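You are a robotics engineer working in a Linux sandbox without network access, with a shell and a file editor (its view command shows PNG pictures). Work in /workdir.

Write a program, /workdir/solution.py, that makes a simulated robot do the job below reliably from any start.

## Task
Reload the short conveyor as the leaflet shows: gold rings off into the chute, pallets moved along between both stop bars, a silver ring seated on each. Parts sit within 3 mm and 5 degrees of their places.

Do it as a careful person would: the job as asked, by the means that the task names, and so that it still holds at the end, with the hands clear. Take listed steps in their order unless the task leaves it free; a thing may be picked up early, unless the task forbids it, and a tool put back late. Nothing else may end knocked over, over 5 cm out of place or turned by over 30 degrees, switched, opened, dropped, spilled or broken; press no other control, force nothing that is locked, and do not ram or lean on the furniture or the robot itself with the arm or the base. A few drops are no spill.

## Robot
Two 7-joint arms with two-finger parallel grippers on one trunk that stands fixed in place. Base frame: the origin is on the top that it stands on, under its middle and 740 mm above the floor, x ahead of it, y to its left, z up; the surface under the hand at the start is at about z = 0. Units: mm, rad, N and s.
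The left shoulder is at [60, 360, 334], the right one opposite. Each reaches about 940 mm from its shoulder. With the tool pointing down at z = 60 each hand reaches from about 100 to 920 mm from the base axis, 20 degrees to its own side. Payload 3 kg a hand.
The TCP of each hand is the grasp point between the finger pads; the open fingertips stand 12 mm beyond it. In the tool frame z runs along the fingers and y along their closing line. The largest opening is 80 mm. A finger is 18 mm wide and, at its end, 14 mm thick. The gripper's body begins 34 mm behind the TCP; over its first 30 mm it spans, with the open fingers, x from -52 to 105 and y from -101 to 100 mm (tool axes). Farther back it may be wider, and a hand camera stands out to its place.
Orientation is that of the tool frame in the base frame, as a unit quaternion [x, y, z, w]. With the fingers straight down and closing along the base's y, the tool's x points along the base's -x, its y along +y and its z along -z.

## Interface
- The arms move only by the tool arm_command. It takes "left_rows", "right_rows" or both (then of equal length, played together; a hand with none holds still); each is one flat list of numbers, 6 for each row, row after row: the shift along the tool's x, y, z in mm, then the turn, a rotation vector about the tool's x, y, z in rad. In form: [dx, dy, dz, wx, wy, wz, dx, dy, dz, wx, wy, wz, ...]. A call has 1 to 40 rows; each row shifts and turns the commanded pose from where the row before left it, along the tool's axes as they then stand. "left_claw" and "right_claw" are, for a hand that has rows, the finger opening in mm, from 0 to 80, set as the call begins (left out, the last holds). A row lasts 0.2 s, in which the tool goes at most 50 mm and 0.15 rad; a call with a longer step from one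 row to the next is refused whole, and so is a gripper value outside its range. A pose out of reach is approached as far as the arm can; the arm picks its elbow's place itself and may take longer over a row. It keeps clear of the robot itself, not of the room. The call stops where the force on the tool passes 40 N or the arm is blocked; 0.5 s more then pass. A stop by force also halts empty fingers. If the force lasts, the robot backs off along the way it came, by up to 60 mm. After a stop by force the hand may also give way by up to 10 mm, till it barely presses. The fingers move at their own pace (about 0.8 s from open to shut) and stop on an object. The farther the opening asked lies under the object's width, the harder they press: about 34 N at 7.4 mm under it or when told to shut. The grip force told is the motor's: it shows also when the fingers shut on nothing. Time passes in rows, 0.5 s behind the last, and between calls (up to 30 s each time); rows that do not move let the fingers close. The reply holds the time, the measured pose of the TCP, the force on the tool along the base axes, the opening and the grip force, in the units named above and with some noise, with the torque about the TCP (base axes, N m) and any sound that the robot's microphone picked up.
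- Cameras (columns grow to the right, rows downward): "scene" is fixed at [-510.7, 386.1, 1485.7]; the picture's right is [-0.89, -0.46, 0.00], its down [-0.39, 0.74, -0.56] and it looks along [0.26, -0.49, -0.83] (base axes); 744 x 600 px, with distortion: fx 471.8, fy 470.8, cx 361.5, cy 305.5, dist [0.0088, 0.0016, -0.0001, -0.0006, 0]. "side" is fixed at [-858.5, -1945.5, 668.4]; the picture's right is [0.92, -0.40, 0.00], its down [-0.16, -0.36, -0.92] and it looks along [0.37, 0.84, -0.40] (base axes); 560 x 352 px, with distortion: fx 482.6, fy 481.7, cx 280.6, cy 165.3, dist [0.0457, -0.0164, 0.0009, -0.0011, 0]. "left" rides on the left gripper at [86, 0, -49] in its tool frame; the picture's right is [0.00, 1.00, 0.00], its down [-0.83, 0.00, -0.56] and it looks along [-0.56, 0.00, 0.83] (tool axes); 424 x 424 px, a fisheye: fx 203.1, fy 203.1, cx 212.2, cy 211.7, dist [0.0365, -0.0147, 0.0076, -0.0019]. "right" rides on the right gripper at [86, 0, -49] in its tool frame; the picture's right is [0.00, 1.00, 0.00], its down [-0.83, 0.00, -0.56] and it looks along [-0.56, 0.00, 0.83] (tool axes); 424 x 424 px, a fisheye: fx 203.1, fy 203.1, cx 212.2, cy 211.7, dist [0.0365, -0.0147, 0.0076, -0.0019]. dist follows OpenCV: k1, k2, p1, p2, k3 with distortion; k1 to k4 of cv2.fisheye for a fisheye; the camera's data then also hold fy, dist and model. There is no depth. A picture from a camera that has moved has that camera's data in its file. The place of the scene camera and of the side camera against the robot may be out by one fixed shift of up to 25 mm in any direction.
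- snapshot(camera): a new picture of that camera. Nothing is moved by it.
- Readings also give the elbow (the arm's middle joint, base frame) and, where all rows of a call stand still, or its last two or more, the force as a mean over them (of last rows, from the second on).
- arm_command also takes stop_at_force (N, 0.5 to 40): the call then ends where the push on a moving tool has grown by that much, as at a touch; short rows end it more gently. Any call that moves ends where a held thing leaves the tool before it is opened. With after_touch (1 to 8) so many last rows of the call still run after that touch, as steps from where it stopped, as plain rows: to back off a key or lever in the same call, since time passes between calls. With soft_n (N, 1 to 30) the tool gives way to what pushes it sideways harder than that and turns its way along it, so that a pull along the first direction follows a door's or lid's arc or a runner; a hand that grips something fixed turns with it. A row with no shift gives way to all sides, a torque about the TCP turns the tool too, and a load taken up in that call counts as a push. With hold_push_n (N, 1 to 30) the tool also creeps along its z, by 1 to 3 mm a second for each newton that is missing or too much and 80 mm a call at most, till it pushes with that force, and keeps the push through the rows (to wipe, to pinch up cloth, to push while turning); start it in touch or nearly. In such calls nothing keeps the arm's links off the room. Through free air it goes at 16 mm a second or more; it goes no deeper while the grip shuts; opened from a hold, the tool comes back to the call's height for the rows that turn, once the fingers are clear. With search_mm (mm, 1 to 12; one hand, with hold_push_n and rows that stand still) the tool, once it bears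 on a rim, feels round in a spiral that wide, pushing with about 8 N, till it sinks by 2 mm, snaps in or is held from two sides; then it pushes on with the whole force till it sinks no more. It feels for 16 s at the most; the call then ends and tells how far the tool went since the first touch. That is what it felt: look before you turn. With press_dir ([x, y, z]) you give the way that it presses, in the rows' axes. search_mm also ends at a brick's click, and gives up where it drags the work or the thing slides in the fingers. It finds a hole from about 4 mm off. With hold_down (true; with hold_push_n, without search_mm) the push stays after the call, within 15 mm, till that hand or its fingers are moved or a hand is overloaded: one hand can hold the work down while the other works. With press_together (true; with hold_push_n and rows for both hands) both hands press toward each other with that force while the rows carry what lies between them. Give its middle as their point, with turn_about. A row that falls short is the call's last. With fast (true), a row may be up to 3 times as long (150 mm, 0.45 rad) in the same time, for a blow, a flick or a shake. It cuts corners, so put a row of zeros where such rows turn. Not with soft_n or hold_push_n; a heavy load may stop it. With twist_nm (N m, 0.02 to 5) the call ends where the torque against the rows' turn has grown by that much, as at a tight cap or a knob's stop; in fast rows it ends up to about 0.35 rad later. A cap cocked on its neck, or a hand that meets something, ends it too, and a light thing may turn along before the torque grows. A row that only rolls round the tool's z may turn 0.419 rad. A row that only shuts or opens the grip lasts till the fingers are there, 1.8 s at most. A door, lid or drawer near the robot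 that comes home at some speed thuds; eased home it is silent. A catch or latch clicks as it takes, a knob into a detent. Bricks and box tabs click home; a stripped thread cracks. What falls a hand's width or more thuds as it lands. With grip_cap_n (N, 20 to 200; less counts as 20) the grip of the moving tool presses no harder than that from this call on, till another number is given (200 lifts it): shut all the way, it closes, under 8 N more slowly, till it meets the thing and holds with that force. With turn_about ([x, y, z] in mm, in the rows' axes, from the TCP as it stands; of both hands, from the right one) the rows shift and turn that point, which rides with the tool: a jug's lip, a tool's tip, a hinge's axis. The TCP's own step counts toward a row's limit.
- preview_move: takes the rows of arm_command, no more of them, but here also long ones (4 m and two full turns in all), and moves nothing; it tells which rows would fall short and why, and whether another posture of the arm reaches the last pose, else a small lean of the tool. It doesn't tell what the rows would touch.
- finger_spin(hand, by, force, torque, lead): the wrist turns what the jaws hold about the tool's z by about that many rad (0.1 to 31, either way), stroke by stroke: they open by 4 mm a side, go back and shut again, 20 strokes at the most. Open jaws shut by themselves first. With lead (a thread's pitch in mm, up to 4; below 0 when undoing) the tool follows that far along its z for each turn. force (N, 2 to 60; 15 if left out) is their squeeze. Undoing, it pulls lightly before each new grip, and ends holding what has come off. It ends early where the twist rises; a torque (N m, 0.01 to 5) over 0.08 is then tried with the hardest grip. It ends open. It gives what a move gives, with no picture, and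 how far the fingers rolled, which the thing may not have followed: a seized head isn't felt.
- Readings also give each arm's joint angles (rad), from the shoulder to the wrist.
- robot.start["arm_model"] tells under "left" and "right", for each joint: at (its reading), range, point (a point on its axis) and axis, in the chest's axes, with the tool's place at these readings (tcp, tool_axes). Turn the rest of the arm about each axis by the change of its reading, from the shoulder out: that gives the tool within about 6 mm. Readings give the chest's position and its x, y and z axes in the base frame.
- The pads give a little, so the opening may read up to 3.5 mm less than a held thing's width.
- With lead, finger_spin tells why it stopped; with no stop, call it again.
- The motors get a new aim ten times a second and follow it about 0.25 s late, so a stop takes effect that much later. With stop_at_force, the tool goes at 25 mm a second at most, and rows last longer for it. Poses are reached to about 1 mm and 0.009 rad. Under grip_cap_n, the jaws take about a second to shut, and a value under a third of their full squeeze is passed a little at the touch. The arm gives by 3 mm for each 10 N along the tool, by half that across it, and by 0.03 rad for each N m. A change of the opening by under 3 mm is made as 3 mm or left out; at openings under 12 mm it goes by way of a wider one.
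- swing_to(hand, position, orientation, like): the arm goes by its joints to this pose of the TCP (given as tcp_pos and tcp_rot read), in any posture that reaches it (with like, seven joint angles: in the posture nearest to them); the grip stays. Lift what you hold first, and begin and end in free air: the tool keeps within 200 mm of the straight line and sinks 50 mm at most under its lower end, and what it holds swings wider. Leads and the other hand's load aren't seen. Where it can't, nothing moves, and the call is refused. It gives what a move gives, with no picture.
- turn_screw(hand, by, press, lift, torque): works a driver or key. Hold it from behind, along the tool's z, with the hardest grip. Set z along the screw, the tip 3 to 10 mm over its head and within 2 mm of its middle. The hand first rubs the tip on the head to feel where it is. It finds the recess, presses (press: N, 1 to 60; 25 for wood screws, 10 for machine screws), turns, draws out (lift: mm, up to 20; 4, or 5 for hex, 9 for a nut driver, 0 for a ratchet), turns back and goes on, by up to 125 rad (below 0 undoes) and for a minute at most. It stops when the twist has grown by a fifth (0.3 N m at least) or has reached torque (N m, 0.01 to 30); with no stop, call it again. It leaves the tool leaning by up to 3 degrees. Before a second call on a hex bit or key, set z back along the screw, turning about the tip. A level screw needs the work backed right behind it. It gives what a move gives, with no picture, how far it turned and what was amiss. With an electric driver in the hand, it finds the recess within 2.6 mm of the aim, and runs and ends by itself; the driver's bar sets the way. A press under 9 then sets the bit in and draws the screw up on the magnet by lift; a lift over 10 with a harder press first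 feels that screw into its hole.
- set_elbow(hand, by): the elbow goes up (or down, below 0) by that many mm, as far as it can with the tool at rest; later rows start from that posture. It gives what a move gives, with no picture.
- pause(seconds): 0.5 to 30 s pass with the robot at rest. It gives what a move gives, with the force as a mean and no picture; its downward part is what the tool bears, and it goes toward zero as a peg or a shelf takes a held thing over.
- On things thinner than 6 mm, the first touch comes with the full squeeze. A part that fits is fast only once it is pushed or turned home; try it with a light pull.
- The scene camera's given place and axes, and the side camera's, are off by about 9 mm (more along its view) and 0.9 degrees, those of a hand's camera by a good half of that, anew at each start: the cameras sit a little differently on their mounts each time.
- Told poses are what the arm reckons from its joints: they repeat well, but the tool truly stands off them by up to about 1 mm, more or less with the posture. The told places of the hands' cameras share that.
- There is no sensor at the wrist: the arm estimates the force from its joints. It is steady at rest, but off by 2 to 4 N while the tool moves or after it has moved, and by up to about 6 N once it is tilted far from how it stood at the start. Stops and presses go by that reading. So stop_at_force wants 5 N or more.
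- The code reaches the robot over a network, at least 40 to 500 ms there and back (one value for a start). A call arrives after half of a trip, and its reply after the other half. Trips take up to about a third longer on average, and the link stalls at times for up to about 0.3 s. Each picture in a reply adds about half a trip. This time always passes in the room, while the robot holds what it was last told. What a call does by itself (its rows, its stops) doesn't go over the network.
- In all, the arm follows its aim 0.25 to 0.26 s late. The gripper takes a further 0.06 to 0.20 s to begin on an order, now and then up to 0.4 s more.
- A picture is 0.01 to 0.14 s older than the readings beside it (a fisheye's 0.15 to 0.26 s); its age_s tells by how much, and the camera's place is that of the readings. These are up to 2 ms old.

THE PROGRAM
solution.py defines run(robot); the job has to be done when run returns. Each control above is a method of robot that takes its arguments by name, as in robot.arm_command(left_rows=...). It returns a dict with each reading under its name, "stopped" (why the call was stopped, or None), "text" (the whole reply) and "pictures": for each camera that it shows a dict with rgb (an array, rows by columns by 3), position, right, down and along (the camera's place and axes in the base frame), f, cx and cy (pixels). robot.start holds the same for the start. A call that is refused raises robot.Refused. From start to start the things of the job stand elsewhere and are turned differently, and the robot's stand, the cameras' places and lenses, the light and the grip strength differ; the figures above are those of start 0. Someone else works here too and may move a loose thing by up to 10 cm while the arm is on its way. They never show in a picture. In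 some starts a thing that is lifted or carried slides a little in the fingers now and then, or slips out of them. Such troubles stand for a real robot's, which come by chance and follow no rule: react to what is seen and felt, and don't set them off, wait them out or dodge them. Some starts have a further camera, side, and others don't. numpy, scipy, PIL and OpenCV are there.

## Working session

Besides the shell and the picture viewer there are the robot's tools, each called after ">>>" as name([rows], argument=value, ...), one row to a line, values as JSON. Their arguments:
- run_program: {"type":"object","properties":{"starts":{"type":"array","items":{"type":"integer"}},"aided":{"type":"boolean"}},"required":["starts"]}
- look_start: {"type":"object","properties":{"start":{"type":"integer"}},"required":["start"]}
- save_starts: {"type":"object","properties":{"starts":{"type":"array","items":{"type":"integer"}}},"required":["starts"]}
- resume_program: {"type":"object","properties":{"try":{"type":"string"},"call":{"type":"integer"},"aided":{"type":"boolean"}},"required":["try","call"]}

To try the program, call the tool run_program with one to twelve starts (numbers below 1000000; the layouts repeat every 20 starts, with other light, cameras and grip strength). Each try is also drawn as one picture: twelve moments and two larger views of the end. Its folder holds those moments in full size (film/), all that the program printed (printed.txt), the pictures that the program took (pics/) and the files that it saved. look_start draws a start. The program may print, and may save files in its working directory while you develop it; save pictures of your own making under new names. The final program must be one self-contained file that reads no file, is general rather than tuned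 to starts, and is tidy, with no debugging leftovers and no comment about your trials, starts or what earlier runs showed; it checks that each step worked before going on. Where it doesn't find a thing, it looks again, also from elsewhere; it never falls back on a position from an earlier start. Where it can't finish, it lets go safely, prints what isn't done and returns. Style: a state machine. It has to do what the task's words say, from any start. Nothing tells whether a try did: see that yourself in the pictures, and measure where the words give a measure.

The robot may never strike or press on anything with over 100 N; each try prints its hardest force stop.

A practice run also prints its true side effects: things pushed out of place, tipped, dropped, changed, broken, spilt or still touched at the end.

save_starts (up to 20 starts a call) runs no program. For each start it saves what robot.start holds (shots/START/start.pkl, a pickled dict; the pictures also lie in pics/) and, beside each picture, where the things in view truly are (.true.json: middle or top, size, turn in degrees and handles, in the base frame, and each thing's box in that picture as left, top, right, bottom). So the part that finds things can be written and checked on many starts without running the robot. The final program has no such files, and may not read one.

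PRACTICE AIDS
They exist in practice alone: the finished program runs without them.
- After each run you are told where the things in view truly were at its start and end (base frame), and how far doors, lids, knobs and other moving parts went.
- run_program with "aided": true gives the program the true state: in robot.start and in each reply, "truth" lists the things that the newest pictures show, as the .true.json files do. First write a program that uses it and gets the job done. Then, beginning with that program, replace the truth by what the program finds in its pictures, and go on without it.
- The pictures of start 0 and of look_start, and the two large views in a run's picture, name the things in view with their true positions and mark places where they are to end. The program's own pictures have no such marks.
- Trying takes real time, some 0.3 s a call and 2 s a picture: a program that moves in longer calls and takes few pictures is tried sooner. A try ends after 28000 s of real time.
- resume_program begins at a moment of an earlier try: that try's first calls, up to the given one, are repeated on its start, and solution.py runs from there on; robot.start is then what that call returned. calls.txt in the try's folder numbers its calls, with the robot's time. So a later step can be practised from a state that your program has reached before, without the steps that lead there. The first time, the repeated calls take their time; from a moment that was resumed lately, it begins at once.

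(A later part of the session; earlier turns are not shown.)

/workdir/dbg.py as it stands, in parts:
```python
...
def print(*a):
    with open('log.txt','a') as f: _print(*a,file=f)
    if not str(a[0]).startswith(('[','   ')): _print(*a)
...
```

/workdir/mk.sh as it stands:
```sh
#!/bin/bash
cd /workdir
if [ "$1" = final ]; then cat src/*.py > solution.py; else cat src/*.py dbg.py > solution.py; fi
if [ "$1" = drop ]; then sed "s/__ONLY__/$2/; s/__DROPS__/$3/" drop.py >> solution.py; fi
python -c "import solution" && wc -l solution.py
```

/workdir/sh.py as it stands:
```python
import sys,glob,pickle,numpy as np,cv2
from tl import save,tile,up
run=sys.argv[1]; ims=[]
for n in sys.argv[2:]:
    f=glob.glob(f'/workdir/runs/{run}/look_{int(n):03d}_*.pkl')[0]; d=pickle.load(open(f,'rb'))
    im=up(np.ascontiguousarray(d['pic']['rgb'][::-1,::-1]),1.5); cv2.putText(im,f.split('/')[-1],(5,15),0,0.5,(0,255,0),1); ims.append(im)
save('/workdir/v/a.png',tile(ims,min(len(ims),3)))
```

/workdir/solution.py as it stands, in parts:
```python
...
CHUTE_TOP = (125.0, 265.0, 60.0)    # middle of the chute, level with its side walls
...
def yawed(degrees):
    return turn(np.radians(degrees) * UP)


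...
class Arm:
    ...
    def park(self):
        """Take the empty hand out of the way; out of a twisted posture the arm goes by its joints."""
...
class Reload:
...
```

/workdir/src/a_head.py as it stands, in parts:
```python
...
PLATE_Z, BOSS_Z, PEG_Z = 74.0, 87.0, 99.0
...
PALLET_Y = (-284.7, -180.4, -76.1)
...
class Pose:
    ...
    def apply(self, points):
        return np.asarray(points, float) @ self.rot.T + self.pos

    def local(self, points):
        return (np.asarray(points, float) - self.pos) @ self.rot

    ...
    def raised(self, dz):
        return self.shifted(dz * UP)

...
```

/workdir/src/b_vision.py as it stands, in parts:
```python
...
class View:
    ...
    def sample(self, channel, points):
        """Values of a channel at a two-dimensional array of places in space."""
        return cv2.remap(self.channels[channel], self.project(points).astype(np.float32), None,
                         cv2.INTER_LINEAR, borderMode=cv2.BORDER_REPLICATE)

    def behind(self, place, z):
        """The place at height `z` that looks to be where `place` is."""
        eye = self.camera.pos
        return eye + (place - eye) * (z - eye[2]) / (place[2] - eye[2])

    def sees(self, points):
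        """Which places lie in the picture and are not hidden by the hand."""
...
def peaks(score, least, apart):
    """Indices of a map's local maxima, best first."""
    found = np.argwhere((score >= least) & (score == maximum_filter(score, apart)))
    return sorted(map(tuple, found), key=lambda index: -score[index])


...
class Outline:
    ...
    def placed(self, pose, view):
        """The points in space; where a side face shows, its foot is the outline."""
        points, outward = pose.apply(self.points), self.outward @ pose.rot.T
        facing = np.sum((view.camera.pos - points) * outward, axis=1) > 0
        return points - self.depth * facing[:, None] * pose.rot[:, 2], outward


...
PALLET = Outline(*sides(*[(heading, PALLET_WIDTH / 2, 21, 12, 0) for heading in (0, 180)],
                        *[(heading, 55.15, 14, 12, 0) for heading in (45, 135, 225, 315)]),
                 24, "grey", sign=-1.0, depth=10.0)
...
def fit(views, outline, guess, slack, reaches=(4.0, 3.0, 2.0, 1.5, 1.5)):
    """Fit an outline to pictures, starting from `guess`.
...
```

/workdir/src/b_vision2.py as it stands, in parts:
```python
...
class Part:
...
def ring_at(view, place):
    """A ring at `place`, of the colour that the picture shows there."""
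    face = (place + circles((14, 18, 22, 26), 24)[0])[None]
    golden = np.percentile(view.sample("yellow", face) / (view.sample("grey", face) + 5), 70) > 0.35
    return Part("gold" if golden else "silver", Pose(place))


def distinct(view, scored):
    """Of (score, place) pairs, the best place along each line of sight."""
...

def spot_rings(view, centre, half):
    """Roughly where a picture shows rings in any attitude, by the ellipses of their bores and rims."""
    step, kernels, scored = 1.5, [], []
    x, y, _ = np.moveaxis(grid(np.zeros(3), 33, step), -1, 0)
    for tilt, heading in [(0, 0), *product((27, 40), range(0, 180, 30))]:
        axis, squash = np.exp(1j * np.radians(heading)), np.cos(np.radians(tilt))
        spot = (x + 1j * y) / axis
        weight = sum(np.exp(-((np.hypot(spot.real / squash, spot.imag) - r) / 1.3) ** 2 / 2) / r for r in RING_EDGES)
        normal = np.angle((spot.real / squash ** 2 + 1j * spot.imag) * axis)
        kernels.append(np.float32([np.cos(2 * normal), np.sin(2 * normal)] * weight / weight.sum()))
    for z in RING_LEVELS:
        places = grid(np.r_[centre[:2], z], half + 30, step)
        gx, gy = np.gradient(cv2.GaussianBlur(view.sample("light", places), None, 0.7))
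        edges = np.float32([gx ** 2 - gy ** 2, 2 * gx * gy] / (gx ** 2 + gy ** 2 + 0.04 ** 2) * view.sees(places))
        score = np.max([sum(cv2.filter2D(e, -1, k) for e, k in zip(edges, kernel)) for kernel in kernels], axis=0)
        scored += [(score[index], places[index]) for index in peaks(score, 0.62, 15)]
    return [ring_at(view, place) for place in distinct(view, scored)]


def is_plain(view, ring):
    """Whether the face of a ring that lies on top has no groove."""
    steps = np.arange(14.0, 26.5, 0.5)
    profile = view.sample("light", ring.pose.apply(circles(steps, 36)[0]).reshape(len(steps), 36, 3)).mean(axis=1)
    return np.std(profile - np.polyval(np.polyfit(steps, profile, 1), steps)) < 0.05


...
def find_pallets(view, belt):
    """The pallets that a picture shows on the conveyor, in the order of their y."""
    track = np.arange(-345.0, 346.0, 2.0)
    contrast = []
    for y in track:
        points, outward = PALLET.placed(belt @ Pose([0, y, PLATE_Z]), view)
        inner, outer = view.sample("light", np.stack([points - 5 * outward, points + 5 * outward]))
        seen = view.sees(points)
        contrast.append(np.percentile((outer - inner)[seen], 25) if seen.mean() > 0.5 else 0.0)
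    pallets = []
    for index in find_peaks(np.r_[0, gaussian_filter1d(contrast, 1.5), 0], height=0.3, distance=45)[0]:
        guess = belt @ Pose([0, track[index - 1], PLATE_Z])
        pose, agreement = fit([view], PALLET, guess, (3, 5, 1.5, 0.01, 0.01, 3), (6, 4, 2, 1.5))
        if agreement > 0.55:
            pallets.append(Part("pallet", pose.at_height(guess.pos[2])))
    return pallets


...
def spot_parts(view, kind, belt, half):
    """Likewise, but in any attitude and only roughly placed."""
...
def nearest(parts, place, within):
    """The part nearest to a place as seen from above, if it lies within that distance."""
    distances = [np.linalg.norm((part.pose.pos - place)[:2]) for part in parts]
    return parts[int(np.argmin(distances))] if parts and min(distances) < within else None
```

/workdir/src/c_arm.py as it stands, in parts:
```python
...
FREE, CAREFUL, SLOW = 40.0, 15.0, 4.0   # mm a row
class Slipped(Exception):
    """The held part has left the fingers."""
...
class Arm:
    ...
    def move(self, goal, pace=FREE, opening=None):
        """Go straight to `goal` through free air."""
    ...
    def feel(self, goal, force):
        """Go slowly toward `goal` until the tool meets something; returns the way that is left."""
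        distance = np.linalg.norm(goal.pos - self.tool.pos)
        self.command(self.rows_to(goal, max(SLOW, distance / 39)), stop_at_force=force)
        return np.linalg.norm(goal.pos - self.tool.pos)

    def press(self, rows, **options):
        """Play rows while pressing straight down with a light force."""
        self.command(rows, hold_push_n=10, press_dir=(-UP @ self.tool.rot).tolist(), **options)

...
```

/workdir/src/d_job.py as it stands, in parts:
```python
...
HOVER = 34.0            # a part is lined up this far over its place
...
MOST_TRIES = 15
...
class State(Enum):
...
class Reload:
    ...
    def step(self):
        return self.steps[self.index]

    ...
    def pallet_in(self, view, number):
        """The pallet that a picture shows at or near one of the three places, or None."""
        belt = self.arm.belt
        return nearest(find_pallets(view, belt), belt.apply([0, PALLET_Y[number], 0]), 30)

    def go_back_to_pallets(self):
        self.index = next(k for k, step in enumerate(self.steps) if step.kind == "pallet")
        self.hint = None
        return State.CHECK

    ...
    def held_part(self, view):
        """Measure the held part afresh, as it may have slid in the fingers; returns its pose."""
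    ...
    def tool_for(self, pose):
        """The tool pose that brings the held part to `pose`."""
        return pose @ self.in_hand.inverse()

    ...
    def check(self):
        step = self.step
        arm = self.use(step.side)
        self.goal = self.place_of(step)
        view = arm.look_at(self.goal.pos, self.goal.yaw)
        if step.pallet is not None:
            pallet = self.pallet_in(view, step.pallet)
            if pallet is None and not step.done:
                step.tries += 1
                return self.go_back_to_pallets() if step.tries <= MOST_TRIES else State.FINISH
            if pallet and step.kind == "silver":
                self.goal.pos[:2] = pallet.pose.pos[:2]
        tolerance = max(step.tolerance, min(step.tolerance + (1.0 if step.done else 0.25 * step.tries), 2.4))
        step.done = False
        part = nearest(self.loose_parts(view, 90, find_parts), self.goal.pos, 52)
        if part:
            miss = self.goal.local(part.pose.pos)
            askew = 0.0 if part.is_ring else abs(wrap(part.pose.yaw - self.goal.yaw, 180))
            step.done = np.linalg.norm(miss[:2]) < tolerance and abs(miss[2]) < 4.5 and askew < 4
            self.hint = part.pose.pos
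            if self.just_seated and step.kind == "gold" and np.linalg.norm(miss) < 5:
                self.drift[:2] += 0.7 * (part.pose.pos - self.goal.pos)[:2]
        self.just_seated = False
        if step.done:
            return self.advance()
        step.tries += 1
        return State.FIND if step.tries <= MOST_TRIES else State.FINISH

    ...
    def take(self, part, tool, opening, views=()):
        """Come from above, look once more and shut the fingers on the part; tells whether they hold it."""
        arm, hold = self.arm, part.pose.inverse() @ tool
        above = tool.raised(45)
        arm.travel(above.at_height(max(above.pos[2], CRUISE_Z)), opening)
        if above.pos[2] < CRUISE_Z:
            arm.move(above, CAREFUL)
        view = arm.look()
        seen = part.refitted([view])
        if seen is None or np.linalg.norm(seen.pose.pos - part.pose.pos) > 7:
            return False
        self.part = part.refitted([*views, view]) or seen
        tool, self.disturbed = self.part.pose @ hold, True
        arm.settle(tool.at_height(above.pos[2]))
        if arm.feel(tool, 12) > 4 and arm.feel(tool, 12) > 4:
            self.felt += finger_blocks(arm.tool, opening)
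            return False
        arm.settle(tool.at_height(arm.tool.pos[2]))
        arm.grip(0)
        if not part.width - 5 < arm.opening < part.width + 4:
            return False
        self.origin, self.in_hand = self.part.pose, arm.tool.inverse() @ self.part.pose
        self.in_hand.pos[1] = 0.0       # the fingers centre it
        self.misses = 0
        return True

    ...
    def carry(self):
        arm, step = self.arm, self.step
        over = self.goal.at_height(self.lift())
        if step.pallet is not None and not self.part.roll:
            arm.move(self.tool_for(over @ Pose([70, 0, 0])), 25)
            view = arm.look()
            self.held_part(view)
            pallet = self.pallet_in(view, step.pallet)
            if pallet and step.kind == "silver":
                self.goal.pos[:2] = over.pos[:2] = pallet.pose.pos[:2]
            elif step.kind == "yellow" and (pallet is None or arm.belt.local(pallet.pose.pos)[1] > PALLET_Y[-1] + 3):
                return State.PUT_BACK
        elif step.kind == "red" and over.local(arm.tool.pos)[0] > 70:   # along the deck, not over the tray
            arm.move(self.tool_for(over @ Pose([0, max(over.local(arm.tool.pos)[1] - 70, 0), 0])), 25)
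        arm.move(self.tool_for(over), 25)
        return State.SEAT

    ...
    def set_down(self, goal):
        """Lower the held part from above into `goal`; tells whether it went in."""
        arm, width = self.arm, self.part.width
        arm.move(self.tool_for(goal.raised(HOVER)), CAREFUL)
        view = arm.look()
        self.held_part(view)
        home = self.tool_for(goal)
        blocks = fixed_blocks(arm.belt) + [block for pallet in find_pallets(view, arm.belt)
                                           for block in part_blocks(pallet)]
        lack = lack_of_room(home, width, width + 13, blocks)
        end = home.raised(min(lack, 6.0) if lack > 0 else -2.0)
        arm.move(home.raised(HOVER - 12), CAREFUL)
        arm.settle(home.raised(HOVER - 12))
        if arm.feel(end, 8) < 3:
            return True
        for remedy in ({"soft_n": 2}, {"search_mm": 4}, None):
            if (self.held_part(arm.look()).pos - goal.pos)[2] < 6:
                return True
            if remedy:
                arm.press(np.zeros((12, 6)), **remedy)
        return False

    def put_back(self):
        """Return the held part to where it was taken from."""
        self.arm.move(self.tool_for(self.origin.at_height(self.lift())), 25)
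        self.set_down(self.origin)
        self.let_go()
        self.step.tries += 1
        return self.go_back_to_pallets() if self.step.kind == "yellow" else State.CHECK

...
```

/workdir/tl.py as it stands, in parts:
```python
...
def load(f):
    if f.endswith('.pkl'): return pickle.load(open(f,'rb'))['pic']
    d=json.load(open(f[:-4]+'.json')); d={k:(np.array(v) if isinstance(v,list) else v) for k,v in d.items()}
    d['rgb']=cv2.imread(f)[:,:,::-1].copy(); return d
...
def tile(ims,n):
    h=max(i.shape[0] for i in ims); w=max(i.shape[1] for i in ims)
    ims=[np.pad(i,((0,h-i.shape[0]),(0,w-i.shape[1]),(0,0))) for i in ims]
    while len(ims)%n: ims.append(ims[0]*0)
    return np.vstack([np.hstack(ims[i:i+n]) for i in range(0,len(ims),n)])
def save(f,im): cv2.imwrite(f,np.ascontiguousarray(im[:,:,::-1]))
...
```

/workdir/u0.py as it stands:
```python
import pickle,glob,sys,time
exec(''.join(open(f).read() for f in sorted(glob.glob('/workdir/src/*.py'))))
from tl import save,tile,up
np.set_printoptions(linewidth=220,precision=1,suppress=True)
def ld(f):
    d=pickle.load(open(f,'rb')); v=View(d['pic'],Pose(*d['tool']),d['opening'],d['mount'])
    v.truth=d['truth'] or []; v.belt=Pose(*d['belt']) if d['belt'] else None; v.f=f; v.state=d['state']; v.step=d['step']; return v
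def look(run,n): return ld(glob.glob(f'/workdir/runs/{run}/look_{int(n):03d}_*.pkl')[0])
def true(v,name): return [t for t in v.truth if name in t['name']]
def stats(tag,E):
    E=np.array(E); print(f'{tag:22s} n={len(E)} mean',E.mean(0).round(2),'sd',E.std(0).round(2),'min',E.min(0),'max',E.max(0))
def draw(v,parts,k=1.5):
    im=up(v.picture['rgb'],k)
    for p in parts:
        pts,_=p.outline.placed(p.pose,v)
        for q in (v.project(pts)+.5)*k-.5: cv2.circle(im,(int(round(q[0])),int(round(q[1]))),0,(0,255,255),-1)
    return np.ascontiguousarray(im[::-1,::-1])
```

```bash
cd /workdir && python - <<'E'
from u0 import *
import re,os
for d in sorted(glob.glob('runs/01*')):
    if not os.path.exists(d+'/log.txt'): continue
    L=open(d+'/log.txt').read().split('\n'); out=[]
    for i,l in enumerate(L):
        m=re.search(r'carry (\d+) EXC Slipped.* look (\d+)',l)
        if not m: continue
        st,n=int(m[1]),int(m[2])
        best=None
        for k in (1,2,3,4):
            fs=glob.glob(f'{d}/look_{n+k:03d}_*.pkl')
            if not fs: continue
            try: v=ld(fs[0])
            except Exception as e: continue
            for t in v.truth:
                if 'ring' in t['name'] and t['tilt']>3: best=(t['name'][:4],t['tilt'],v.belt.local(t['centre']).round().astype(int).tolist())
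        kind='bar' if st in(3,8) else 'ring'
        out.append(f'{st}:{best if kind=="ring" else "bar"}')
    print(d[5:],' '.join(out))
E
python sh.py 018_start14 $(grep -m1 "drag 3" runs/018_start14/log.txt | sed 's/.* L\([0-9]*\).*/\1/' | awk '{print $1-3, $1-2, $1}')
```

```text
010_start0 9:('silv', 11, [134, -290, 20]) 11:None
010_start1 
010_start2 
010_start4 
010_start5 3:bar
010_start9 
011_start3 
011_start6 
012_start1 
012_start10 
012_start12 
012_start3 
012_start6 
012_start7 
013_start0 
013_start4 0:('gold', 37, [68, 340, 76]) 0:None
013_start5 
013_start9 
014_start1 
014_start10 
014_start3 
014_start7 
015_start3 
016_start10 
016_start7 
017_start10 
017_start12 
017_start2 
017_start6 
018_start11 3:bar
018_start13 0:('gold', 90, [143, 332, 78])
018_start14 
018_start8 1:('gold', 37, [68, 247, 76])
```

View /workdir/v/a.png

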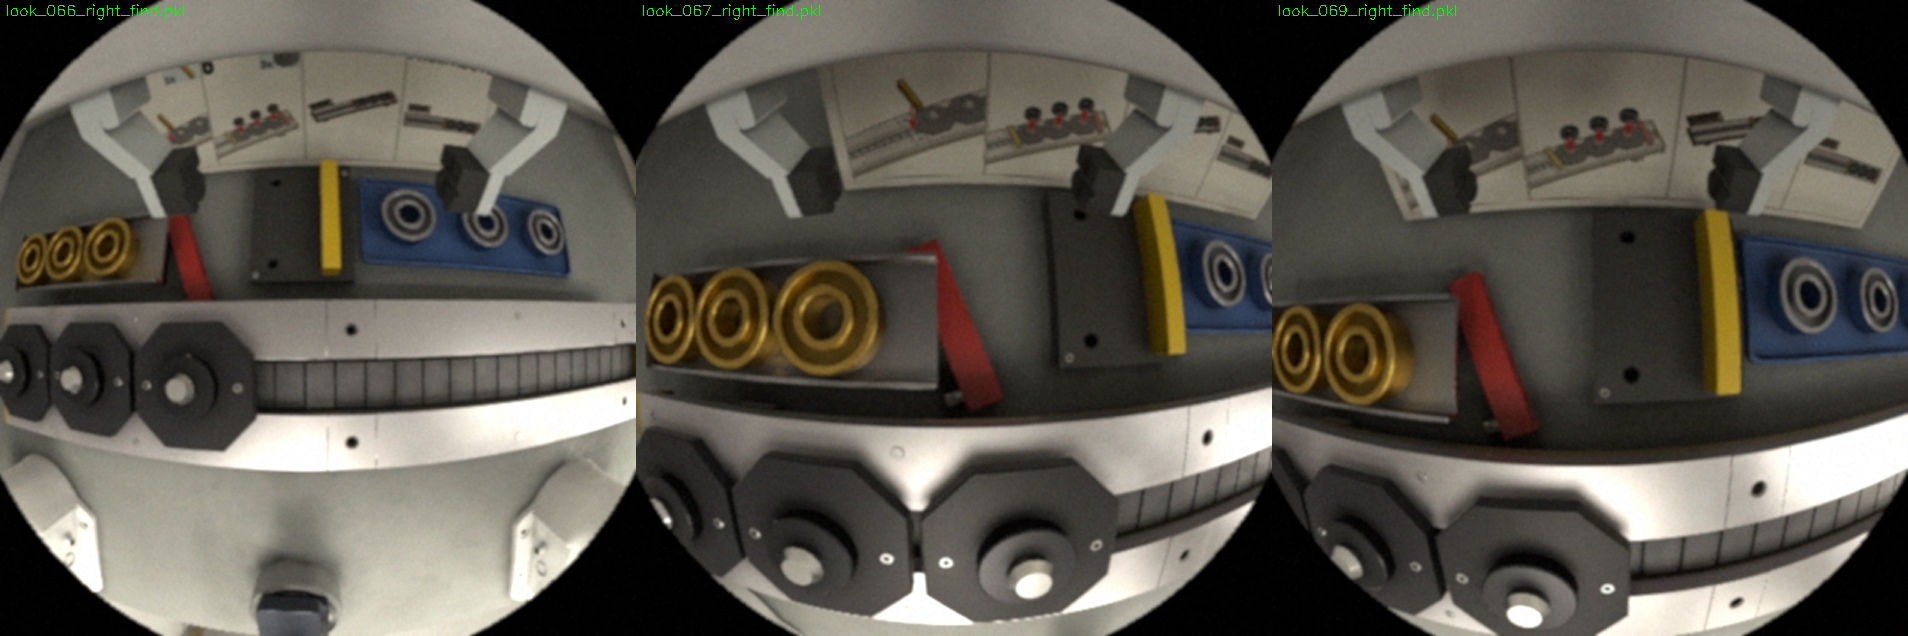

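```bash
cd /workdir && cat > drops.py <<'E'
from u0 import *
import re,os
for d in sorted(glob.glob('runs/'+sys.argv[1]+'*')):
    if not os.path.exists(d+'/log.txt'): continue
    L=open(d+'/log.txt').read().split('\n'); out=[]; n=0; st=0
    for i,l in enumerate(L):
        m=re.search(r'\] \w+ (\d+) -> \w+ L(\d+)',l)
        if m: st,n=int(m[1]),int(m[2])
        if 'DROP' not in l: continue
        kind='gold' if st<3 else 'red' if st==3 else 'yellow' if st==8 else 'silver'
        best='flat'
        for k in (1,2,3):
            fs=glob.glob(f'{d}/look_{n+k:03d}_*.pkl')
            if not fs: continue
            v=ld(fs[0])
            for t in v.truth:
                if kind in t['name'] and t['tilt']>3: best=f"{t['tilt']}@"+','.join(map(str,v.belt.local(t['centre']).round().astype(int)))
        out.append(f'{kind[0]}:{best}')
    if out: print(d[5:],' '.join(out))
E
python drops.py 01; cat u2.py | head -30
```

```text
011_start6 g:flat
012_start1 g:flat g:flat g:flat r:flat s:flat s:flat s:flat s:flat
012_start10 g:38@67,329,77 g:38@67,329,77 g:38@67,329,77 r:flat s:flat s:17@103,-339,20 s:17@103,-339,20 s:17@103,-339,20
012_start12 g:flat g:37@67,254,76 g:37@67,254,76 r:flat s:flat s:flat s:12@192,-103,17
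012_start3 g:flat g:38@67,249,77 g:38@67,249,77 r:90@164,34,27 s:flat s:flat s:flat
012_start6 g:17@103,329,69 g:17@103,329,69 g:17@103,329,69 r:flat s:flat s:flat s:flat
012_start7 g:18@102,340,69 g:18@102,340,69 g:18@102,340,69 r:90@148,104,9 s:flat s:flat s:9@132,-239,20 s:8@136,-250,20
014_start1 g:flat g:flat
014_start10 g:flat
014_start3 g:flat g:flat
014_start7 g:flat
016_start10 g:flat g:flat
016_start7 g:flat g:flat
017_start10 g:flat g:flat
017_start12 g:flat g:flat
017_start2 g:flat g:flat
017_start6 g:flat g:flat
018_start11 g:flat g:37@67,250,76 g:34@67,165,77 r:9@128,40,30 y:180@165,-63,19 s:180@135,-289,16 s:169@147,-214,21
018_start13 g:90@142,336,79
018_start14 g:37@67,345,77 g:flat g:flat r:90@127,158,8
018_start8 g:flat g:flat g:flat r:flat y:180@164,-45,30 s:37@24,-285,101
from u0 import *
import re
def samples(pat='012_*'):
    for f in sorted(glob.glob(f'runs/{pat}/log.txt')):
        run=f.split('/')[1]
        for m in re.finditer(r'LANDED (\w+) \[(.*?)\] tilt (\d+) yaw (\S+) look (\d+)',open(f).read()):
            n=int(m[5]); V=[]
            for k in range(4):
                g=glob.glob(f'runs/{run}/look_{n+k:03d}_*near*.pkl')
                if g: V.append(ld(g[0]))
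            c=V[0].belt.apply(np.array(m[2].split(),float))
            yield run,n,m[1],c,int(m[3]),float(m[4]),V,look(run,n-1)
if __name__=='__main__':
    ims=[]
    for run,n,kind,c,tilt,yaw,V,far in samples():
        if kind in sys.argv[1] and (tilt>3 or kind in HOLE_Y):
            im=up(V[0].picture['rgb'][::-1,::-1][92:332,92:332].copy(),1.3); cv2.putText(im,f'{run[9:]}/{n} t{tilt}',(3,14),0,0.5,(0,255,0),1); ims.append(im)
    save('v/a.png',tile(ims,6))
```

```bash
cd /workdir && cat > t1.py <<'E'
from u0 import *
import re
# pallet visibility in carry looks, and with a ring lying on the pallet
n=miss=0
for f in sorted(glob.glob('runs/01[3-8]*/look_*_right_carry.pkl')):
    v=ld(f); k={8:2,9:0,10:1,11:2}.get(v.step)
    if k is None: continue
    n+=1; p=nearest(find_pallets(v,v.belt),v.belt.apply([0,PALLET_Y[k],0]),30)
    if p is None: miss+=1; print(f)
print(n,miss)
for k in (140,142):
    v=look('018_start8',k); belt=v.belt
    g=belt@Pose([0,-284.7,PLATE_Z]); points,outward=PALLET.placed(g,v)
    inner,outer=v.sample('light',np.stack([points-5*outward,points+5*outward])); s=v.sees(points)
    print(np.percentile((outer-inner)[s],[15,25,35,45]).round(2).tolist(),fit([v],PALLET,g,(3,5,1.5,.01,.01,3),(6,4,2,1.5))[1])
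    print([(p.kind,belt.local(p.pose.pos)) for p in spot_parts(v,'silver',belt,100)])
# plain ring on the rail
v=look('018_start11',154)
print([(p.kind,v.belt.local(p.pose.pos)) for p in spot_parts(v,'silver',v.belt,230)])
E
python t1.py
```

```text
runs/013_start0/look_090_right_carry.pkl
runs/013_start4/look_123_right_carry.pkl
runs/013_start5/look_083_right_carry.pkl
runs/013_start9/look_084_right_carry.pkl
19 4
[0.1, 0.29, 0.42, 0.77] 0.5833333333333334
[('silver', array([  32.5, -286.5,   92.9]))]
[-0.08, 0.17, 0.44, 0.76] 0.5499999999999999
[('silver', array([  41.8, -289.5,   72.9]))]
[('silver', array([ 124. , -129. ,   92.6]))]
```

```bash
cd /workdir && cat > t1.py <<'E'
from u0 import *
ims=[]
for run,n in (('013_start0',90),('013_start4',123),('013_start5',83)):
    v=look(run,n); belt=v.belt; k={8:2,9:0,10:1,11:2}.get(v.step)
    g=belt@Pose([0,PALLET_Y[k],PLATE_Z]); points,outward=PALLET.placed(g,v)
    inner,outer=v.sample('light',np.stack([points-5*outward,points+5*outward])); s=v.sees(points)
    print(v.step,s.mean(),np.percentile((outer-inner)[s],[15,25,35,45]).round(2).tolist(),fit([v],PALLET,g,(3,5,1.5,.01,.01,3),(6,4,2,1.5))[1])
    ims.append(draw(v,[Part('pallet',g)]))
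save('v/a.png',tile(ims,3))
E
python t1.py
```

```text
9 1.0 [-0.13, 0.08, 0.46, 0.67] 0.6333333333333333
9 1.0 [-0.32, -0.22, 0.3, 0.65] 0.6916666666666667
9 1.0 [-0.22, 0.01, 0.46, 0.68] 0.5958333333333333
```

View /workdir/v/a.png

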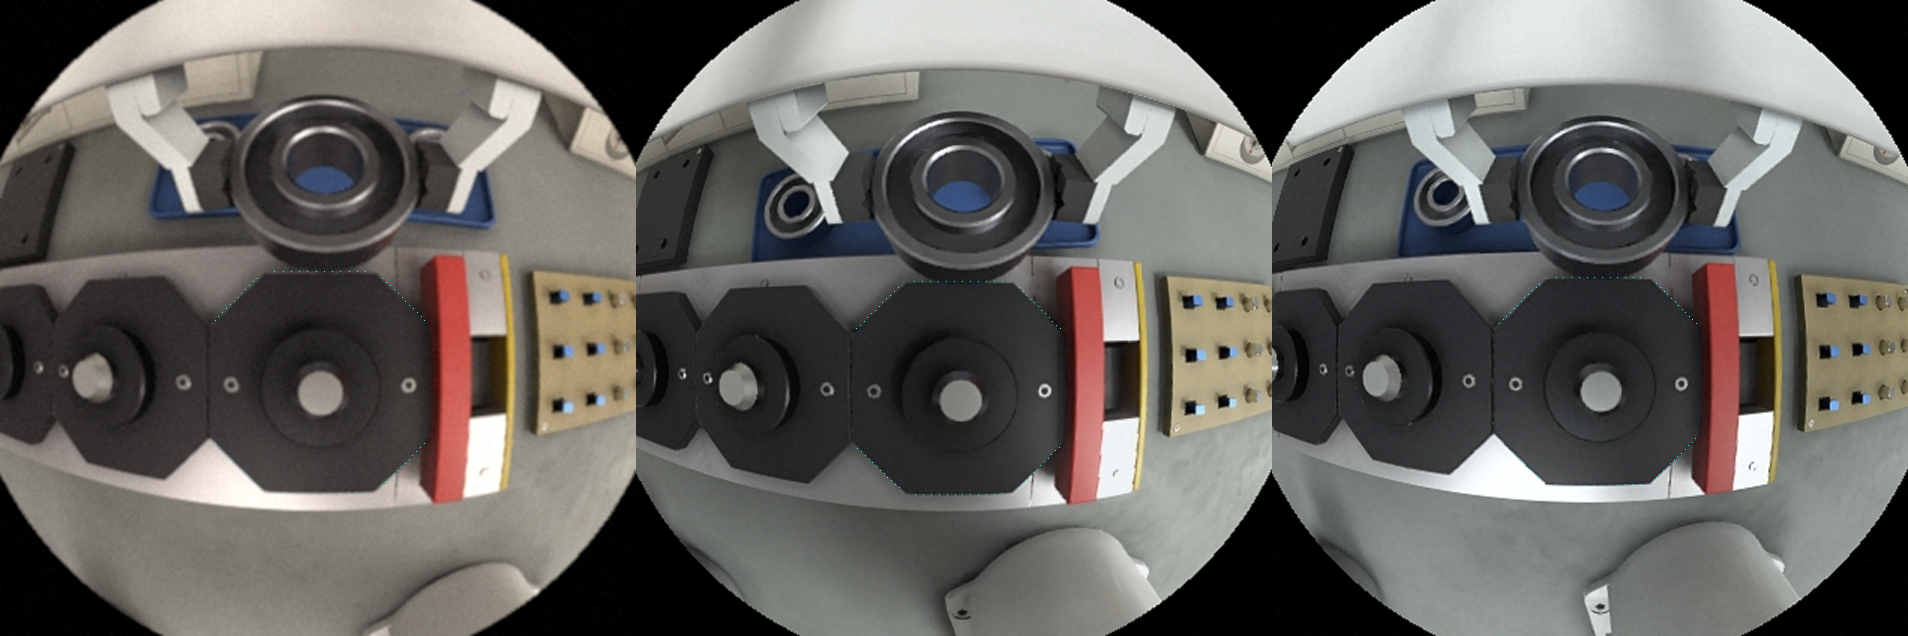

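```bash
cd /workdir && sed -i 's/contrast.append(np.percentile((outer - inner)\[seen\], 25)/contrast.append(np.percentile((outer - inner)[seen], 40)/; s/        if agreement > 0.55:\n            pallets/X/' src/b_vision2.py && python - <<'E'
s=open('src/b_vision2.py').read()
s=s.replace("        if agreement > 0.55:\n            pallets.append","        if agreement > 0.45:\n            pallets.append")
open('src/b_vision2.py','w').write(s)
E
cat > t1.py <<'E'
from u0 import *
from collections import Counter
C=Counter(); E=[]
fs=sorted(glob.glob('runs/013*/look_*.pkl')+glob.glob('runs/018*/look_*.pkl'))
for f in fs[::2]:
    v=ld(f)
    if v.belt is None or v.state in('survey','calibrate'): continue
    T=[np.array(t['centre']) for t in v.truth if 'pallet' in t['name']]
    P=find_pallets(v,v.belt)
    for p in P:
        d=min([np.linalg.norm((p.pose.pos-t)[:2]) for t in T]+[999]); r=np.linalg.norm((p.pose.pos-v.camera.pos)[:2])
        if d>4: C['false']+=1; print(f[5:],'false',v.belt.local(p.pose.pos),round(d),round(r))
        else: C['true']+=1
    for t in T:
        if np.linalg.norm((t-v.camera.pos)[:2])<70 and not nearest(P,t,4): C['miss',v.state]+=1
print(C)
E
time python t1.py | tail -30
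```

```text
013_start4/look_111_right_find.pkl false [   4.2 -175.9   74. ] 7 178
013_start5/look_032_left_check.pkl false [  5.3 225.7  74. ] 5 116
013_start5/look_090_right_find.pkl false [   6.1 -182.3   74. ] 5 123
013_start5/look_098_right_find.pkl false [ -0.5 -88.1  74. ] 13 222
013_start9/look_071_right_find.pkl false [  4.8 -70.5  74. ] 6 190
013_start9/look_081_right_find.pkl false [   4.4 -178.3   74. ] 5 112
013_start9/look_081_right_find.pkl false [  6.1 -76.8  74. ] 5 117
013_start9/look_089_right_find.pkl false [   4.4 -177.9   74. ] 5 99
013_start9/look_089_right_find.pkl false [  6.  -76.5  74. ] 5 91
018_start11/look_063_left_grasp.pkl false [  5.5 223.4  74. ] 7 86
018_start11/look_113_right_grasp.pkl false [  4.3 -72.1  74. ] 6 125
018_start11/look_117_right_find.pkl false [   4.2 -177.1   74. ] 7 226
018_start11/look_175_right_find.pkl false [   6.7 -181.4   74. ] 8 133
018_start11/look_187_right_put_back.pkl false [   5.1 -280.3   74. ] 8 129
018_start11/look_203_right_put_back.pkl false [   4.8 -280.3   74. ] 8 124
018_start11/look_219_right_put_back.pkl false [   5.4 -280.    74. ] 8 136
018_start11/look_235_right_put_back.pkl false [   5.2 -279.8   74. ] 8 133
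018_start11/look_251_right_put_back.pkl false [   4.9 -280.5   74. ] 8 127
018_start11/look_267_right_put_back.pkl false [   5.  -280.1   74. ] 8 132
018_start11/look_271_right_find.pkl false [   6.7 -181.4   74. ] 8 130
018_start11/look_283_right_put_back.pkl false [   5.  -280.6   74. ] 8 126
018_start11/look_299_right_put_back.pkl false [   5.1 -279.9   74. ] 8 134
018_start14/look_045_left_check.pkl false [  6.6 224.5  74. ] 6 120
018_start14/look_051_left_check.pkl false [  6.7 225.   74. ] 6 119
018_start8/look_050_left_check.pkl false [  4.2 224.1  74. ] 5 121
018_start8/look_070_left_check.pkl false [  3.5 227.   74. ] 4 121
018_start8/look_106_right_find.pkl false [   5.1 -174.6   74. ] 8 177
018_start8/look_110_right_find.pkl false [   5.9 -174.3   74. ] 8 197
018_start8/look_138_right_find.pkl false [   6.4 -187.    74. ] 9 203
Counter({'true': 1128, 'false': 32, ('miss', 'seat'): 6})
real	0m38.968s
user	0m37.991s
sys	0m0.292s
```

```bash
cd /workdir && cat > t2.py <<'E'
from u0 import *
import inspect
src=open('src/b_vision2.py').read()
s=src[src.index('def spot_rings'):src.index('def is_plain')]
s=s.replace('0.62','0.4').replace('return [ring_at(view, place) for place in distinct(view, scored)]','return [(max(sc for sc,p in scored if p is place),place) for place in distinct(view, scored)]').replace('spot_rings','spot2')
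exec(s)
for run,n in [('018_start11',k) for k in (146,147,148,154,155,156,157,166,167,173,174,175)]+[('018_start8',140),('018_start13',22),('018_start13',23),('018_start13',24)]:
    v=look(run,n); T=[(t['name'][:1]+str(t['tilt']),np.array(t['centre'])+[0,0,11]) for t in v.truth if 'ring' in t['name']]+[('P',np.array(t['centre'])+[0,0,16]) for t in v.truth if 'pallet' in t['name']]
    o=[]
    for sc,p in spot2(v,v.camera.pos,230)[:14]:
        d=[(np.linalg.norm(v.behind(p,q[2])-q),nm) for nm,q in T]; d,nm=min(d)
        o.append(f'{nm if d<14 else "x"}:{sc:.2f}')
    print(run[4:],n,v.state,' '.join(o),'| plain at',[round(np.linalg.norm((q-v.camera.pos)[:2])) for nm,q in T if nm[1:] in('180','169','170')])
E
python t2.py
```

```text
start11 146 check s180:0.90 s0:0.77 P:0.62 P:0.62 P:0.59 s0:0.50 | plain at [151]
start11 147 find s180:0.90 s0:0.86 s0:0.78 P:0.59 P:0.56 P:0.54 x:0.41 | plain at [165]
start11 148 find s0:0.91 s0:0.87 s180:0.86 P:0.63 P:0.61 | plain at [14]
start11 154 find g0:0.77 s0:0.70 g0:0.68 P:0.62 s180:0.56 g0:0.53 x:0.46 x:0.44 x:0.43 x:0.42 P:0.42 x:0.42 x:0.42 | plain at [29]
start11 155 find s0:0.87 s0:0.77 P:0.67 P:0.66 P:0.63 s180:0.44 x:0.41 | plain at [254]
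start11 156 find s0:0.85 s0:0.84 s180:0.69 P:0.64 P:0.63 P:0.60 x:0.42 x:0.41 | plain at [253]
start11 157 find g0:0.83 g0:0.83 s0:0.65 s180:0.62 P:0.56 x:0.46 x:0.45 g0:0.42 x:0.42 | plain at [18]
start11 166 check s0:0.80 P:0.63 P:0.62 s0:0.41 | plain at [302]
start11 167 find s0:0.84 s0:0.77 s180:0.71 P:0.65 P:0.58 x:0.41 x:0.41 | plain at [253]
start11 173 check s169:0.85 s0:0.76 P:0.61 P:0.56 | plain at [301, 166]
start11 174 find s169:0.86 s0:0.81 s180:0.63 P:0.58 P:0.52 x:0.42 x:0.42 x:0.41 | plain at [305, 178]
start11 175 find s0:0.76 s169:0.73 P:0.56 P:0.49 | plain at [343, 12]
start8 140 check s37:0.71 P:0.61 P:0.56 s0:0.42 | plain at []
start13 22 check P:0.61 | plain at []
start13 23 find g0:0.84 g0:0.79 P:0.68 x:0.42 x:0.42 | plain at []
start13 24 find P:0.86 g0:0.73 P:0.69 | plain at []
```

```bash
cd /workdir && python - <<'E'
s=open('src/b_vision2.py').read()
s=s.replace("peaks(score, 0.62, 15)","peaks(score, 0.5, 15)")
open('src/b_vision2.py','w').write(s)

s=open('src/c_arm.py').read()
s=s.replace('''    def press(self, rows''','''    def eases_to(self, goal, force=12):
        """Whether the tool gets to `goal` by feel; a first stop may be no more than a brush."""
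        return self.feel(goal, force) < 4 or self.feel(goal, force) < 4

    def press(self, rows''')
open('src/c_arm.py','w').write(s)

s=open('src/d_job.py').read()
s=s.replace('''        if step.pallet is not None:
            pallet = self.pallet_in(view, step.pallet)
            if pallet is None and not step.done:
                step.tries += 1
                return self.go_back_to_pallets() if step.tries <= MOST_TRIES else State.FINISH
            if pallet and step.kind == "silver":
                self.goal.pos[:2] = pallet.pose.pos[:2]
''','''        pallet = self.pallet_in(view, step.pallet) if step.kind == "silver" else None
        if pallet:
            self.goal.pos[:2] = pallet.pose.pos[:2]
''')
s=s.replace("if arm.feel(tool, 12) > 4 and arm.feel(tool, 12) > 4:","if not arm.eases_to(tool):")
s=s.replace('''            arm.move(self.tool_for(over @ Pose([70, 0, 0])), 25)
            view = arm.look()
            self.held_part(view)
            pallet = self.pallet_in(view, step.pallet)
            if pallet and step.kind == "silver":
                self.goal.pos[:2] = over.pos[:2] = pallet.pose.pos[:2]
            elif step.kind == "yellow" and (pallet is None or arm.belt.local(pallet.pose.pos)[1] > PALLET_Y[-1] + 3):
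                return State.PUT_BACK
''','''            arm.move(self.tool_for(over @ Pose([80, 0, 0])), 25)
            view = arm.look()
            self.held_part(view)
            pallet = self.pallet_in(view, step.pallet)
            if pallet is None or arm.belt.local(pallet.pose.pos)[1] > PALLET_Y[step.pallet] + 3.5:
                self.pallets_doubted = True
                return State.PUT_BACK
            if step.kind == "silver":
                self.goal.pos[:2] = over.pos[:2] = pallet.pose.pos[:2]
''')
s=s.replace('''        arm.move(self.tool_for(goal.raised(HOVER)), CAREFUL)
        view = arm.look()''','''        if not arm.eases_to(self.tool_for(goal.raised(HOVER))):
            return False
        view = arm.look()''')
s=s.replace('''        arm.move(home.raised(HOVER - 12), CAREFUL)
        arm.settle''','''        if not arm.eases_to(home.raised(HOVER - 12)):
            return False
        arm.settle''')
s=s.replace('''                self.pallets_doubted = True
''','')
s=s.replace('''return self.go_back_to_pallets() if self.step.kind == "yellow" else State.CHECK''','''return State.CHECK if self.step.pallet is None else self.go_back_to_pallets()''')
open('src/d_job.py','w').write(s)
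E
./mk.sh; grep -n "" runs/018_start11/calls.txt | awk '{t=$0} /96[0-9]\./' | head -12; head -3 runs/018_start11/calls.txt
```

```text
1450 solution.py
824:824 960.1 s arm_command
825:825 961.3 s arm_command
826:826 962.7 s arm_command
827:827 965.5 s arm_command
828:828 966.6 s pause
829:829 966.8 s snapshot
830:830 967.1 s preview_move
1503:1503 1967.7 s arm_command
1504:1504 1968.9 s pause
1505:1505 1969.0 s snapshot
1 1.4 s arm_command
2 3.0 s arm_command
3 4.4 s arm_command
```

>>> resume_program(try="018_start11", call=826, aided=true)

```text
start 11: the program ran to its end; ended at 996 s after 23 calls; force stops 0; side effects: none; picture: runs/019_start11/film.png
truly, at the start (base frame, mm): gold hub ring middle [258.0, 175.0, 98.0], turned 180.0 degrees; small pallet middle [258.0, 175.0, 71.0], turned -90.0 degrees; silver hub ring middle [413.0, -137.0, 15.0], turned 175.0 degrees; gold hub ring middle [258.0, 285.0, 98.0], turned 180.0 degrees; small pallet middle [258.0, 285.0, 71.0], turned -90.0 degrees; silver hub ring middle [406.0, -227.0, 15.0], turned 175.0 degrees; gold hub ring middle [258.0, 395.0, 98.0], turned 180.0 degrees; small pallet middle [258.0, 395.0, 71.0], turned -90.0 degrees; silver hub ring middle [398.0, -317.0, 15.0], turned 175.0 degrees; red stop bar middle [418.0, 118.0, 24.0], turned -90.0 degrees; yellow stop bar middle [418.0, 62.0, 24.0], turned -90.0 degrees; conveyor leaflet middle [600.0, 41.0, 133.0], turned -90.0 degrees; blank tray middle [406.0, -227.0, 6.0], turned -95.0 degrees; accordion spring middle [312.0, -419.0, 15.0], turned -90.0 degrees
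truly, at the end (base frame, mm): gold hub ring middle [382.0, 277.0, 61.0], turned 2.0 degrees; small pallet middle [257.0, -225.0, 71.0], turned -90.0 degrees; silver hub ring middle [413.0, -137.0, 15.0], turned 175.0 degrees; gold hub ring middle [383.0, 338.0, 61.0], turned -143.0 degrees; small pallet middle [257.0, -120.0, 71.0], turned -90.0 degrees; silver hub ring middle [301.0, 175.0, 71.0], turned 6.0 degrees; gold hub ring middle [383.0, 397.0, 61.0], turned 26.0 degrees; small pallet middle [258.0, -16.0, 71.0], turned -91.0 degrees; silver hub ring middle [398.0, -317.0, 15.0], turned 175.0 degrees; red stop bar middle [258.0, -285.0, 66.0], turned -90.0 degrees; yellow stop bar middle [258.0, 48.0, 66.0], turned -90.0 degrees; accordion spring middle [312.0, -419.0, 15.0], turned -90.0 degrees; accordion spring middle [312.0, -463.0, 15.0], turned -90.0 degrees; clutch roller middle [312.0, -507.0, 15.0], turned -180.0 degrees; accordion spring middle [268.0, -419.0, 15.0], turned -90.0 degrees; accordion spring middle [268.0, -463.0, 15.0], turned -90.0 degrees
The conveyor was not found.
Not done: gold ring 1 into the chute; gold ring 2 into the chute; gold ring 3 into the chute; red stop bar into its holes; pallets along the conveyor; pallet 1 into its place; pallet 2 into its place; pallet 3 into its place; yellow stop bar into its holes; silver ring onto pallet 1; silver ring onto pallet 2; silver ring onto pallet 3
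```

```bash
cd /workdir && cat > mkres.py <<'E'
import sys,glob,pickle,re,numpy as np
run,index=sys.argv[1],int(sys.argv[2]); hint=sys.argv[3] if len(sys.argv)>3 else 'None'; last=sys.argv[4] if len(sys.argv)>4 else '99'
cal={}
for side in('left','right'):
    d=pickle.load(open(sorted(glob.glob(f'runs/{run}/look_*_{side}_*.pkl'))[-1],'rb')); cal[side]=(d['mount'].tolist(),d['belt'][0].tolist(),d['belt'][1].tolist())
m=re.search(r'find_chute.* \[(.*)\] (\S+)',open(f'runs/{run}/log.txt').read())
print(f'''
_CAL={cal}
def _survey(self):
    _job[0]=self
    for s,(m,p,r) in _CAL.items():
        a=self.arms[s]; a.mount=np.array(m); a.belt=Pose(p,np.array(r)); a.easy_posture=[0.0,-0.08,0.0,2.3,0.0,0.9,0.0]
    rot=yawed({m[2]}); self.chute=Pose(np.array({[float(x) for x in m[1].split()]})+CHUTE_TOP-rot@CHUTE_TOP,rot)
    self.index={index}; self.arm=self.arms[self.step.side]
    for s in self.steps[:self.index]: s.done=True
    self.steps=self.steps[:{last}+1]; self.rounds=9
    h={hint}
    if h: self.hint=self.arm.belt.apply(h)
    self.arm.park()
    return State.CHECK
Reload.survey=_survey
''')
E
./mk.sh && python mkres.py 018_start11 9 "(44,115,80)" 9 >> solution.py && python -c "import solution"
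```

```text
1450 solution.py
```

>>> resume_program(try="018_start11", call=826, aided=true)

```text
start 11: the program ran to its end; ended at 1082 s after 94 calls; force stops 0; side effects: none; picture: runs/020_start11/film.png
truly, at the start (base frame, mm): gold hub ring middle [258.0, 175.0, 98.0], turned 180.0 degrees; small pallet middle [258.0, 175.0, 71.0], turned -90.0 degrees; silver hub ring middle [413.0, -137.0, 15.0], turned 175.0 degrees; gold hub ring middle [258.0, 285.0, 98.0], turned 180.0 degrees; small pallet middle [258.0, 285.0, 71.0], turned -90.0 degrees; silver hub ring middle [406.0, -227.0, 15.0], turned 175.0 degrees; gold hub ring middle [258.0, 395.0, 98.0], turned 180.0 degrees; small pallet middle [258.0, 395.0, 71.0], turned -90.0 degrees; silver hub ring middle [398.0, -317.0, 15.0], turned 175.0 degrees; red stop bar middle [418.0, 118.0, 24.0], turned -90.0 degrees; yellow stop bar middle [418.0, 62.0, 24.0], turned -90.0 degrees; conveyor leaflet middle [600.0, 41.0, 133.0], turned -90.0 degrees; blank tray middle [406.0, -227.0, 6.0], turned -95.0 degrees; accordion spring middle [312.0, -419.0, 15.0], turned -90.0 degrees
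truly, at the end (base frame, mm): gold hub ring middle [382.0, 277.0, 61.0], turned 2.0 degrees; small pallet middle [257.0, -225.0, 71.0], turned -90.0 degrees; silver hub ring middle [413.0, -137.0, 15.0], turned 175.0 degrees; gold hub ring middle [383.0, 338.0, 61.0], turned -143.0 degrees; small pallet middle [257.0, -120.0, 71.0], turned -90.0 degrees; silver hub ring middle [257.0, -225.0, 98.0], turned -108.0 degrees; gold hub ring middle [383.0, 397.0, 61.0], turned 26.0 degrees; small pallet middle [258.0, -16.0, 71.0], turned -91.0 degrees; silver hub ring middle [398.0, -317.0, 15.0], turned 175.0 degrees; red stop bar middle [258.0, -285.0, 66.0], turned -90.0 degrees; yellow stop bar middle [258.0, 48.0, 66.0], turned -90.0 degrees; accordion spring middle [312.0, -419.0, 15.0], turned -90.0 degrees; accordion spring middle [312.0, -463.0, 15.0], turned -90.0 degrees; clutch roller middle [312.0, -507.0, 15.0], turned -180.0 degrees; accordion spring middle [268.0, -419.0, 15.0], turned -90.0 degrees; accordion spring middle [268.0, -463.0, 15.0], turned -90.0 degrees
flip: the pose is out of reach
The conveyor is reloaded.
```

```bash
cd /workdir && cat runs/020_start11/log.txt | cut -c1-170
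```

```text
[969] check 9 -> FIND L1 
[972] find 9 -> GRASP L5 silver [ 43.9 115.1  81.1] tilt 0 yaw -1 roll 180 ERR [ 1.   0.7 -1.5] tt 180
[985] grasp 9 -> FLIP L5 silver [ 43.9 115.1  81.1] tilt 0 yaw -1 roll 180 ERR [ 1.   0.7 -1.5] tt 180 tcp-top [ 36.6 -69.3  67.2] w 80.0
      feel 6 left [ 0.2 -0.1  2. ] F [1.6, 1.6, -3.7] stop
      feel 6 left [-1.   0.5  1.8] F [0.4, 1.6, -3.7] stop
[985] flip 9 EXC Blocked the pose is out of reach tool [296.8 174.6 111.8] w 78.0 look 6
flip: the pose is out of reach
[1021] recover 9 -> CHECK L6 
[1025] check 9 -> FIND L7 
[1028] find 9 -> GRASP L11 silver [ 39.8 115.4  81.6] tilt 0 yaw -0 roll 0 ERR [-0. -0. -1.] tt 0
[1043] grasp 9 -> CARRY L12 silver [ 39.5 115.5  80.6] tilt 0 yaw -0 roll 0 ERR [-0.3  0.1 -2. ] tt 0 tcp-top [-0.3  0.8  1.7] w 57.4
      held moved [0.  0.  1.2] tilt 0.2 over goal [79.   0.8 25.8] ERR [ 0.7  0.9 -0.8] tt 0 w 57.4
[1056] carry 9 -> SEAT L13 
      held moved [0.  0.  0.1] tilt 0.2 over goal [-0.  -0.4 33.7] ERR [-0.  -0.  -0.9] tt 0 w 57.4
      feel 8 left [-0.6 -0.3  1.7] F [2.0, 1.6, -5.3] stop
[1065] seat 9 -> CHECK L14 
[1074] check 9 -> FINISH L15 miss [-0.5 -0.2  1. ] tilt 0.0 ERR [ 0.7 -0.1  0.4] tt 0
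[1077] finish 0 -> END L15 
The conveyor is reloaded.
```

```bash
cd /workdir && ls runs/020_start11 | grep -v look_; ls runs/020_start11/film; python - <<'E'
import glob,json
R=[]
for f in sorted(glob.glob('shots/*/pics/*scene*.true.json')+glob.glob('shots/*/*scene*.true.json')):
    d=json.load(open(f)); T=d if isinstance(d,list) else d.get('things',d)
    for t in T:
        if 'red stop' in t['name']: R.append((f.split('/')[1],t['centre'][0]-160,t['centre'][1]-58))
print(R)
E
```

```text
calls.txt
film
film.png
log.txt
pics
printed.txt
solution.py
00_961s.png
01_961s.png
02_1012s.png
03_1012s.png
04_1012s.png
05_1012s.png
06_1067s.png
07_1067s.png
08_1067s.png
09_1067s.png
10_1082s.png
11_1082s.png
[('0', 308.0, 60.0), ('1', 308.0, 60.0), ('10', 308.0, 60.0), ('11', 258.0, 60.0), ('12', 308.0, -40.0), ('13', 258.0, 10.0), ('14', 258.0, -40.0), ('15', 258.0, 10.0), ('16', 308.0, -40.0), ('17', 308.0, 10.0), ('18', 308.0, -40.0), ('19', 258.0, 10.0), ('2', 258.0, 10.0), ('3', 308.0, -40.0), ('4', 258.0, 10.0), ('5', 258.0, 10.0), ('6', 258.0, 60.0), ('7', 308.0, 10.0), ('8', 308.0, -40.0), ('9', 308.0, -40.0)]
```

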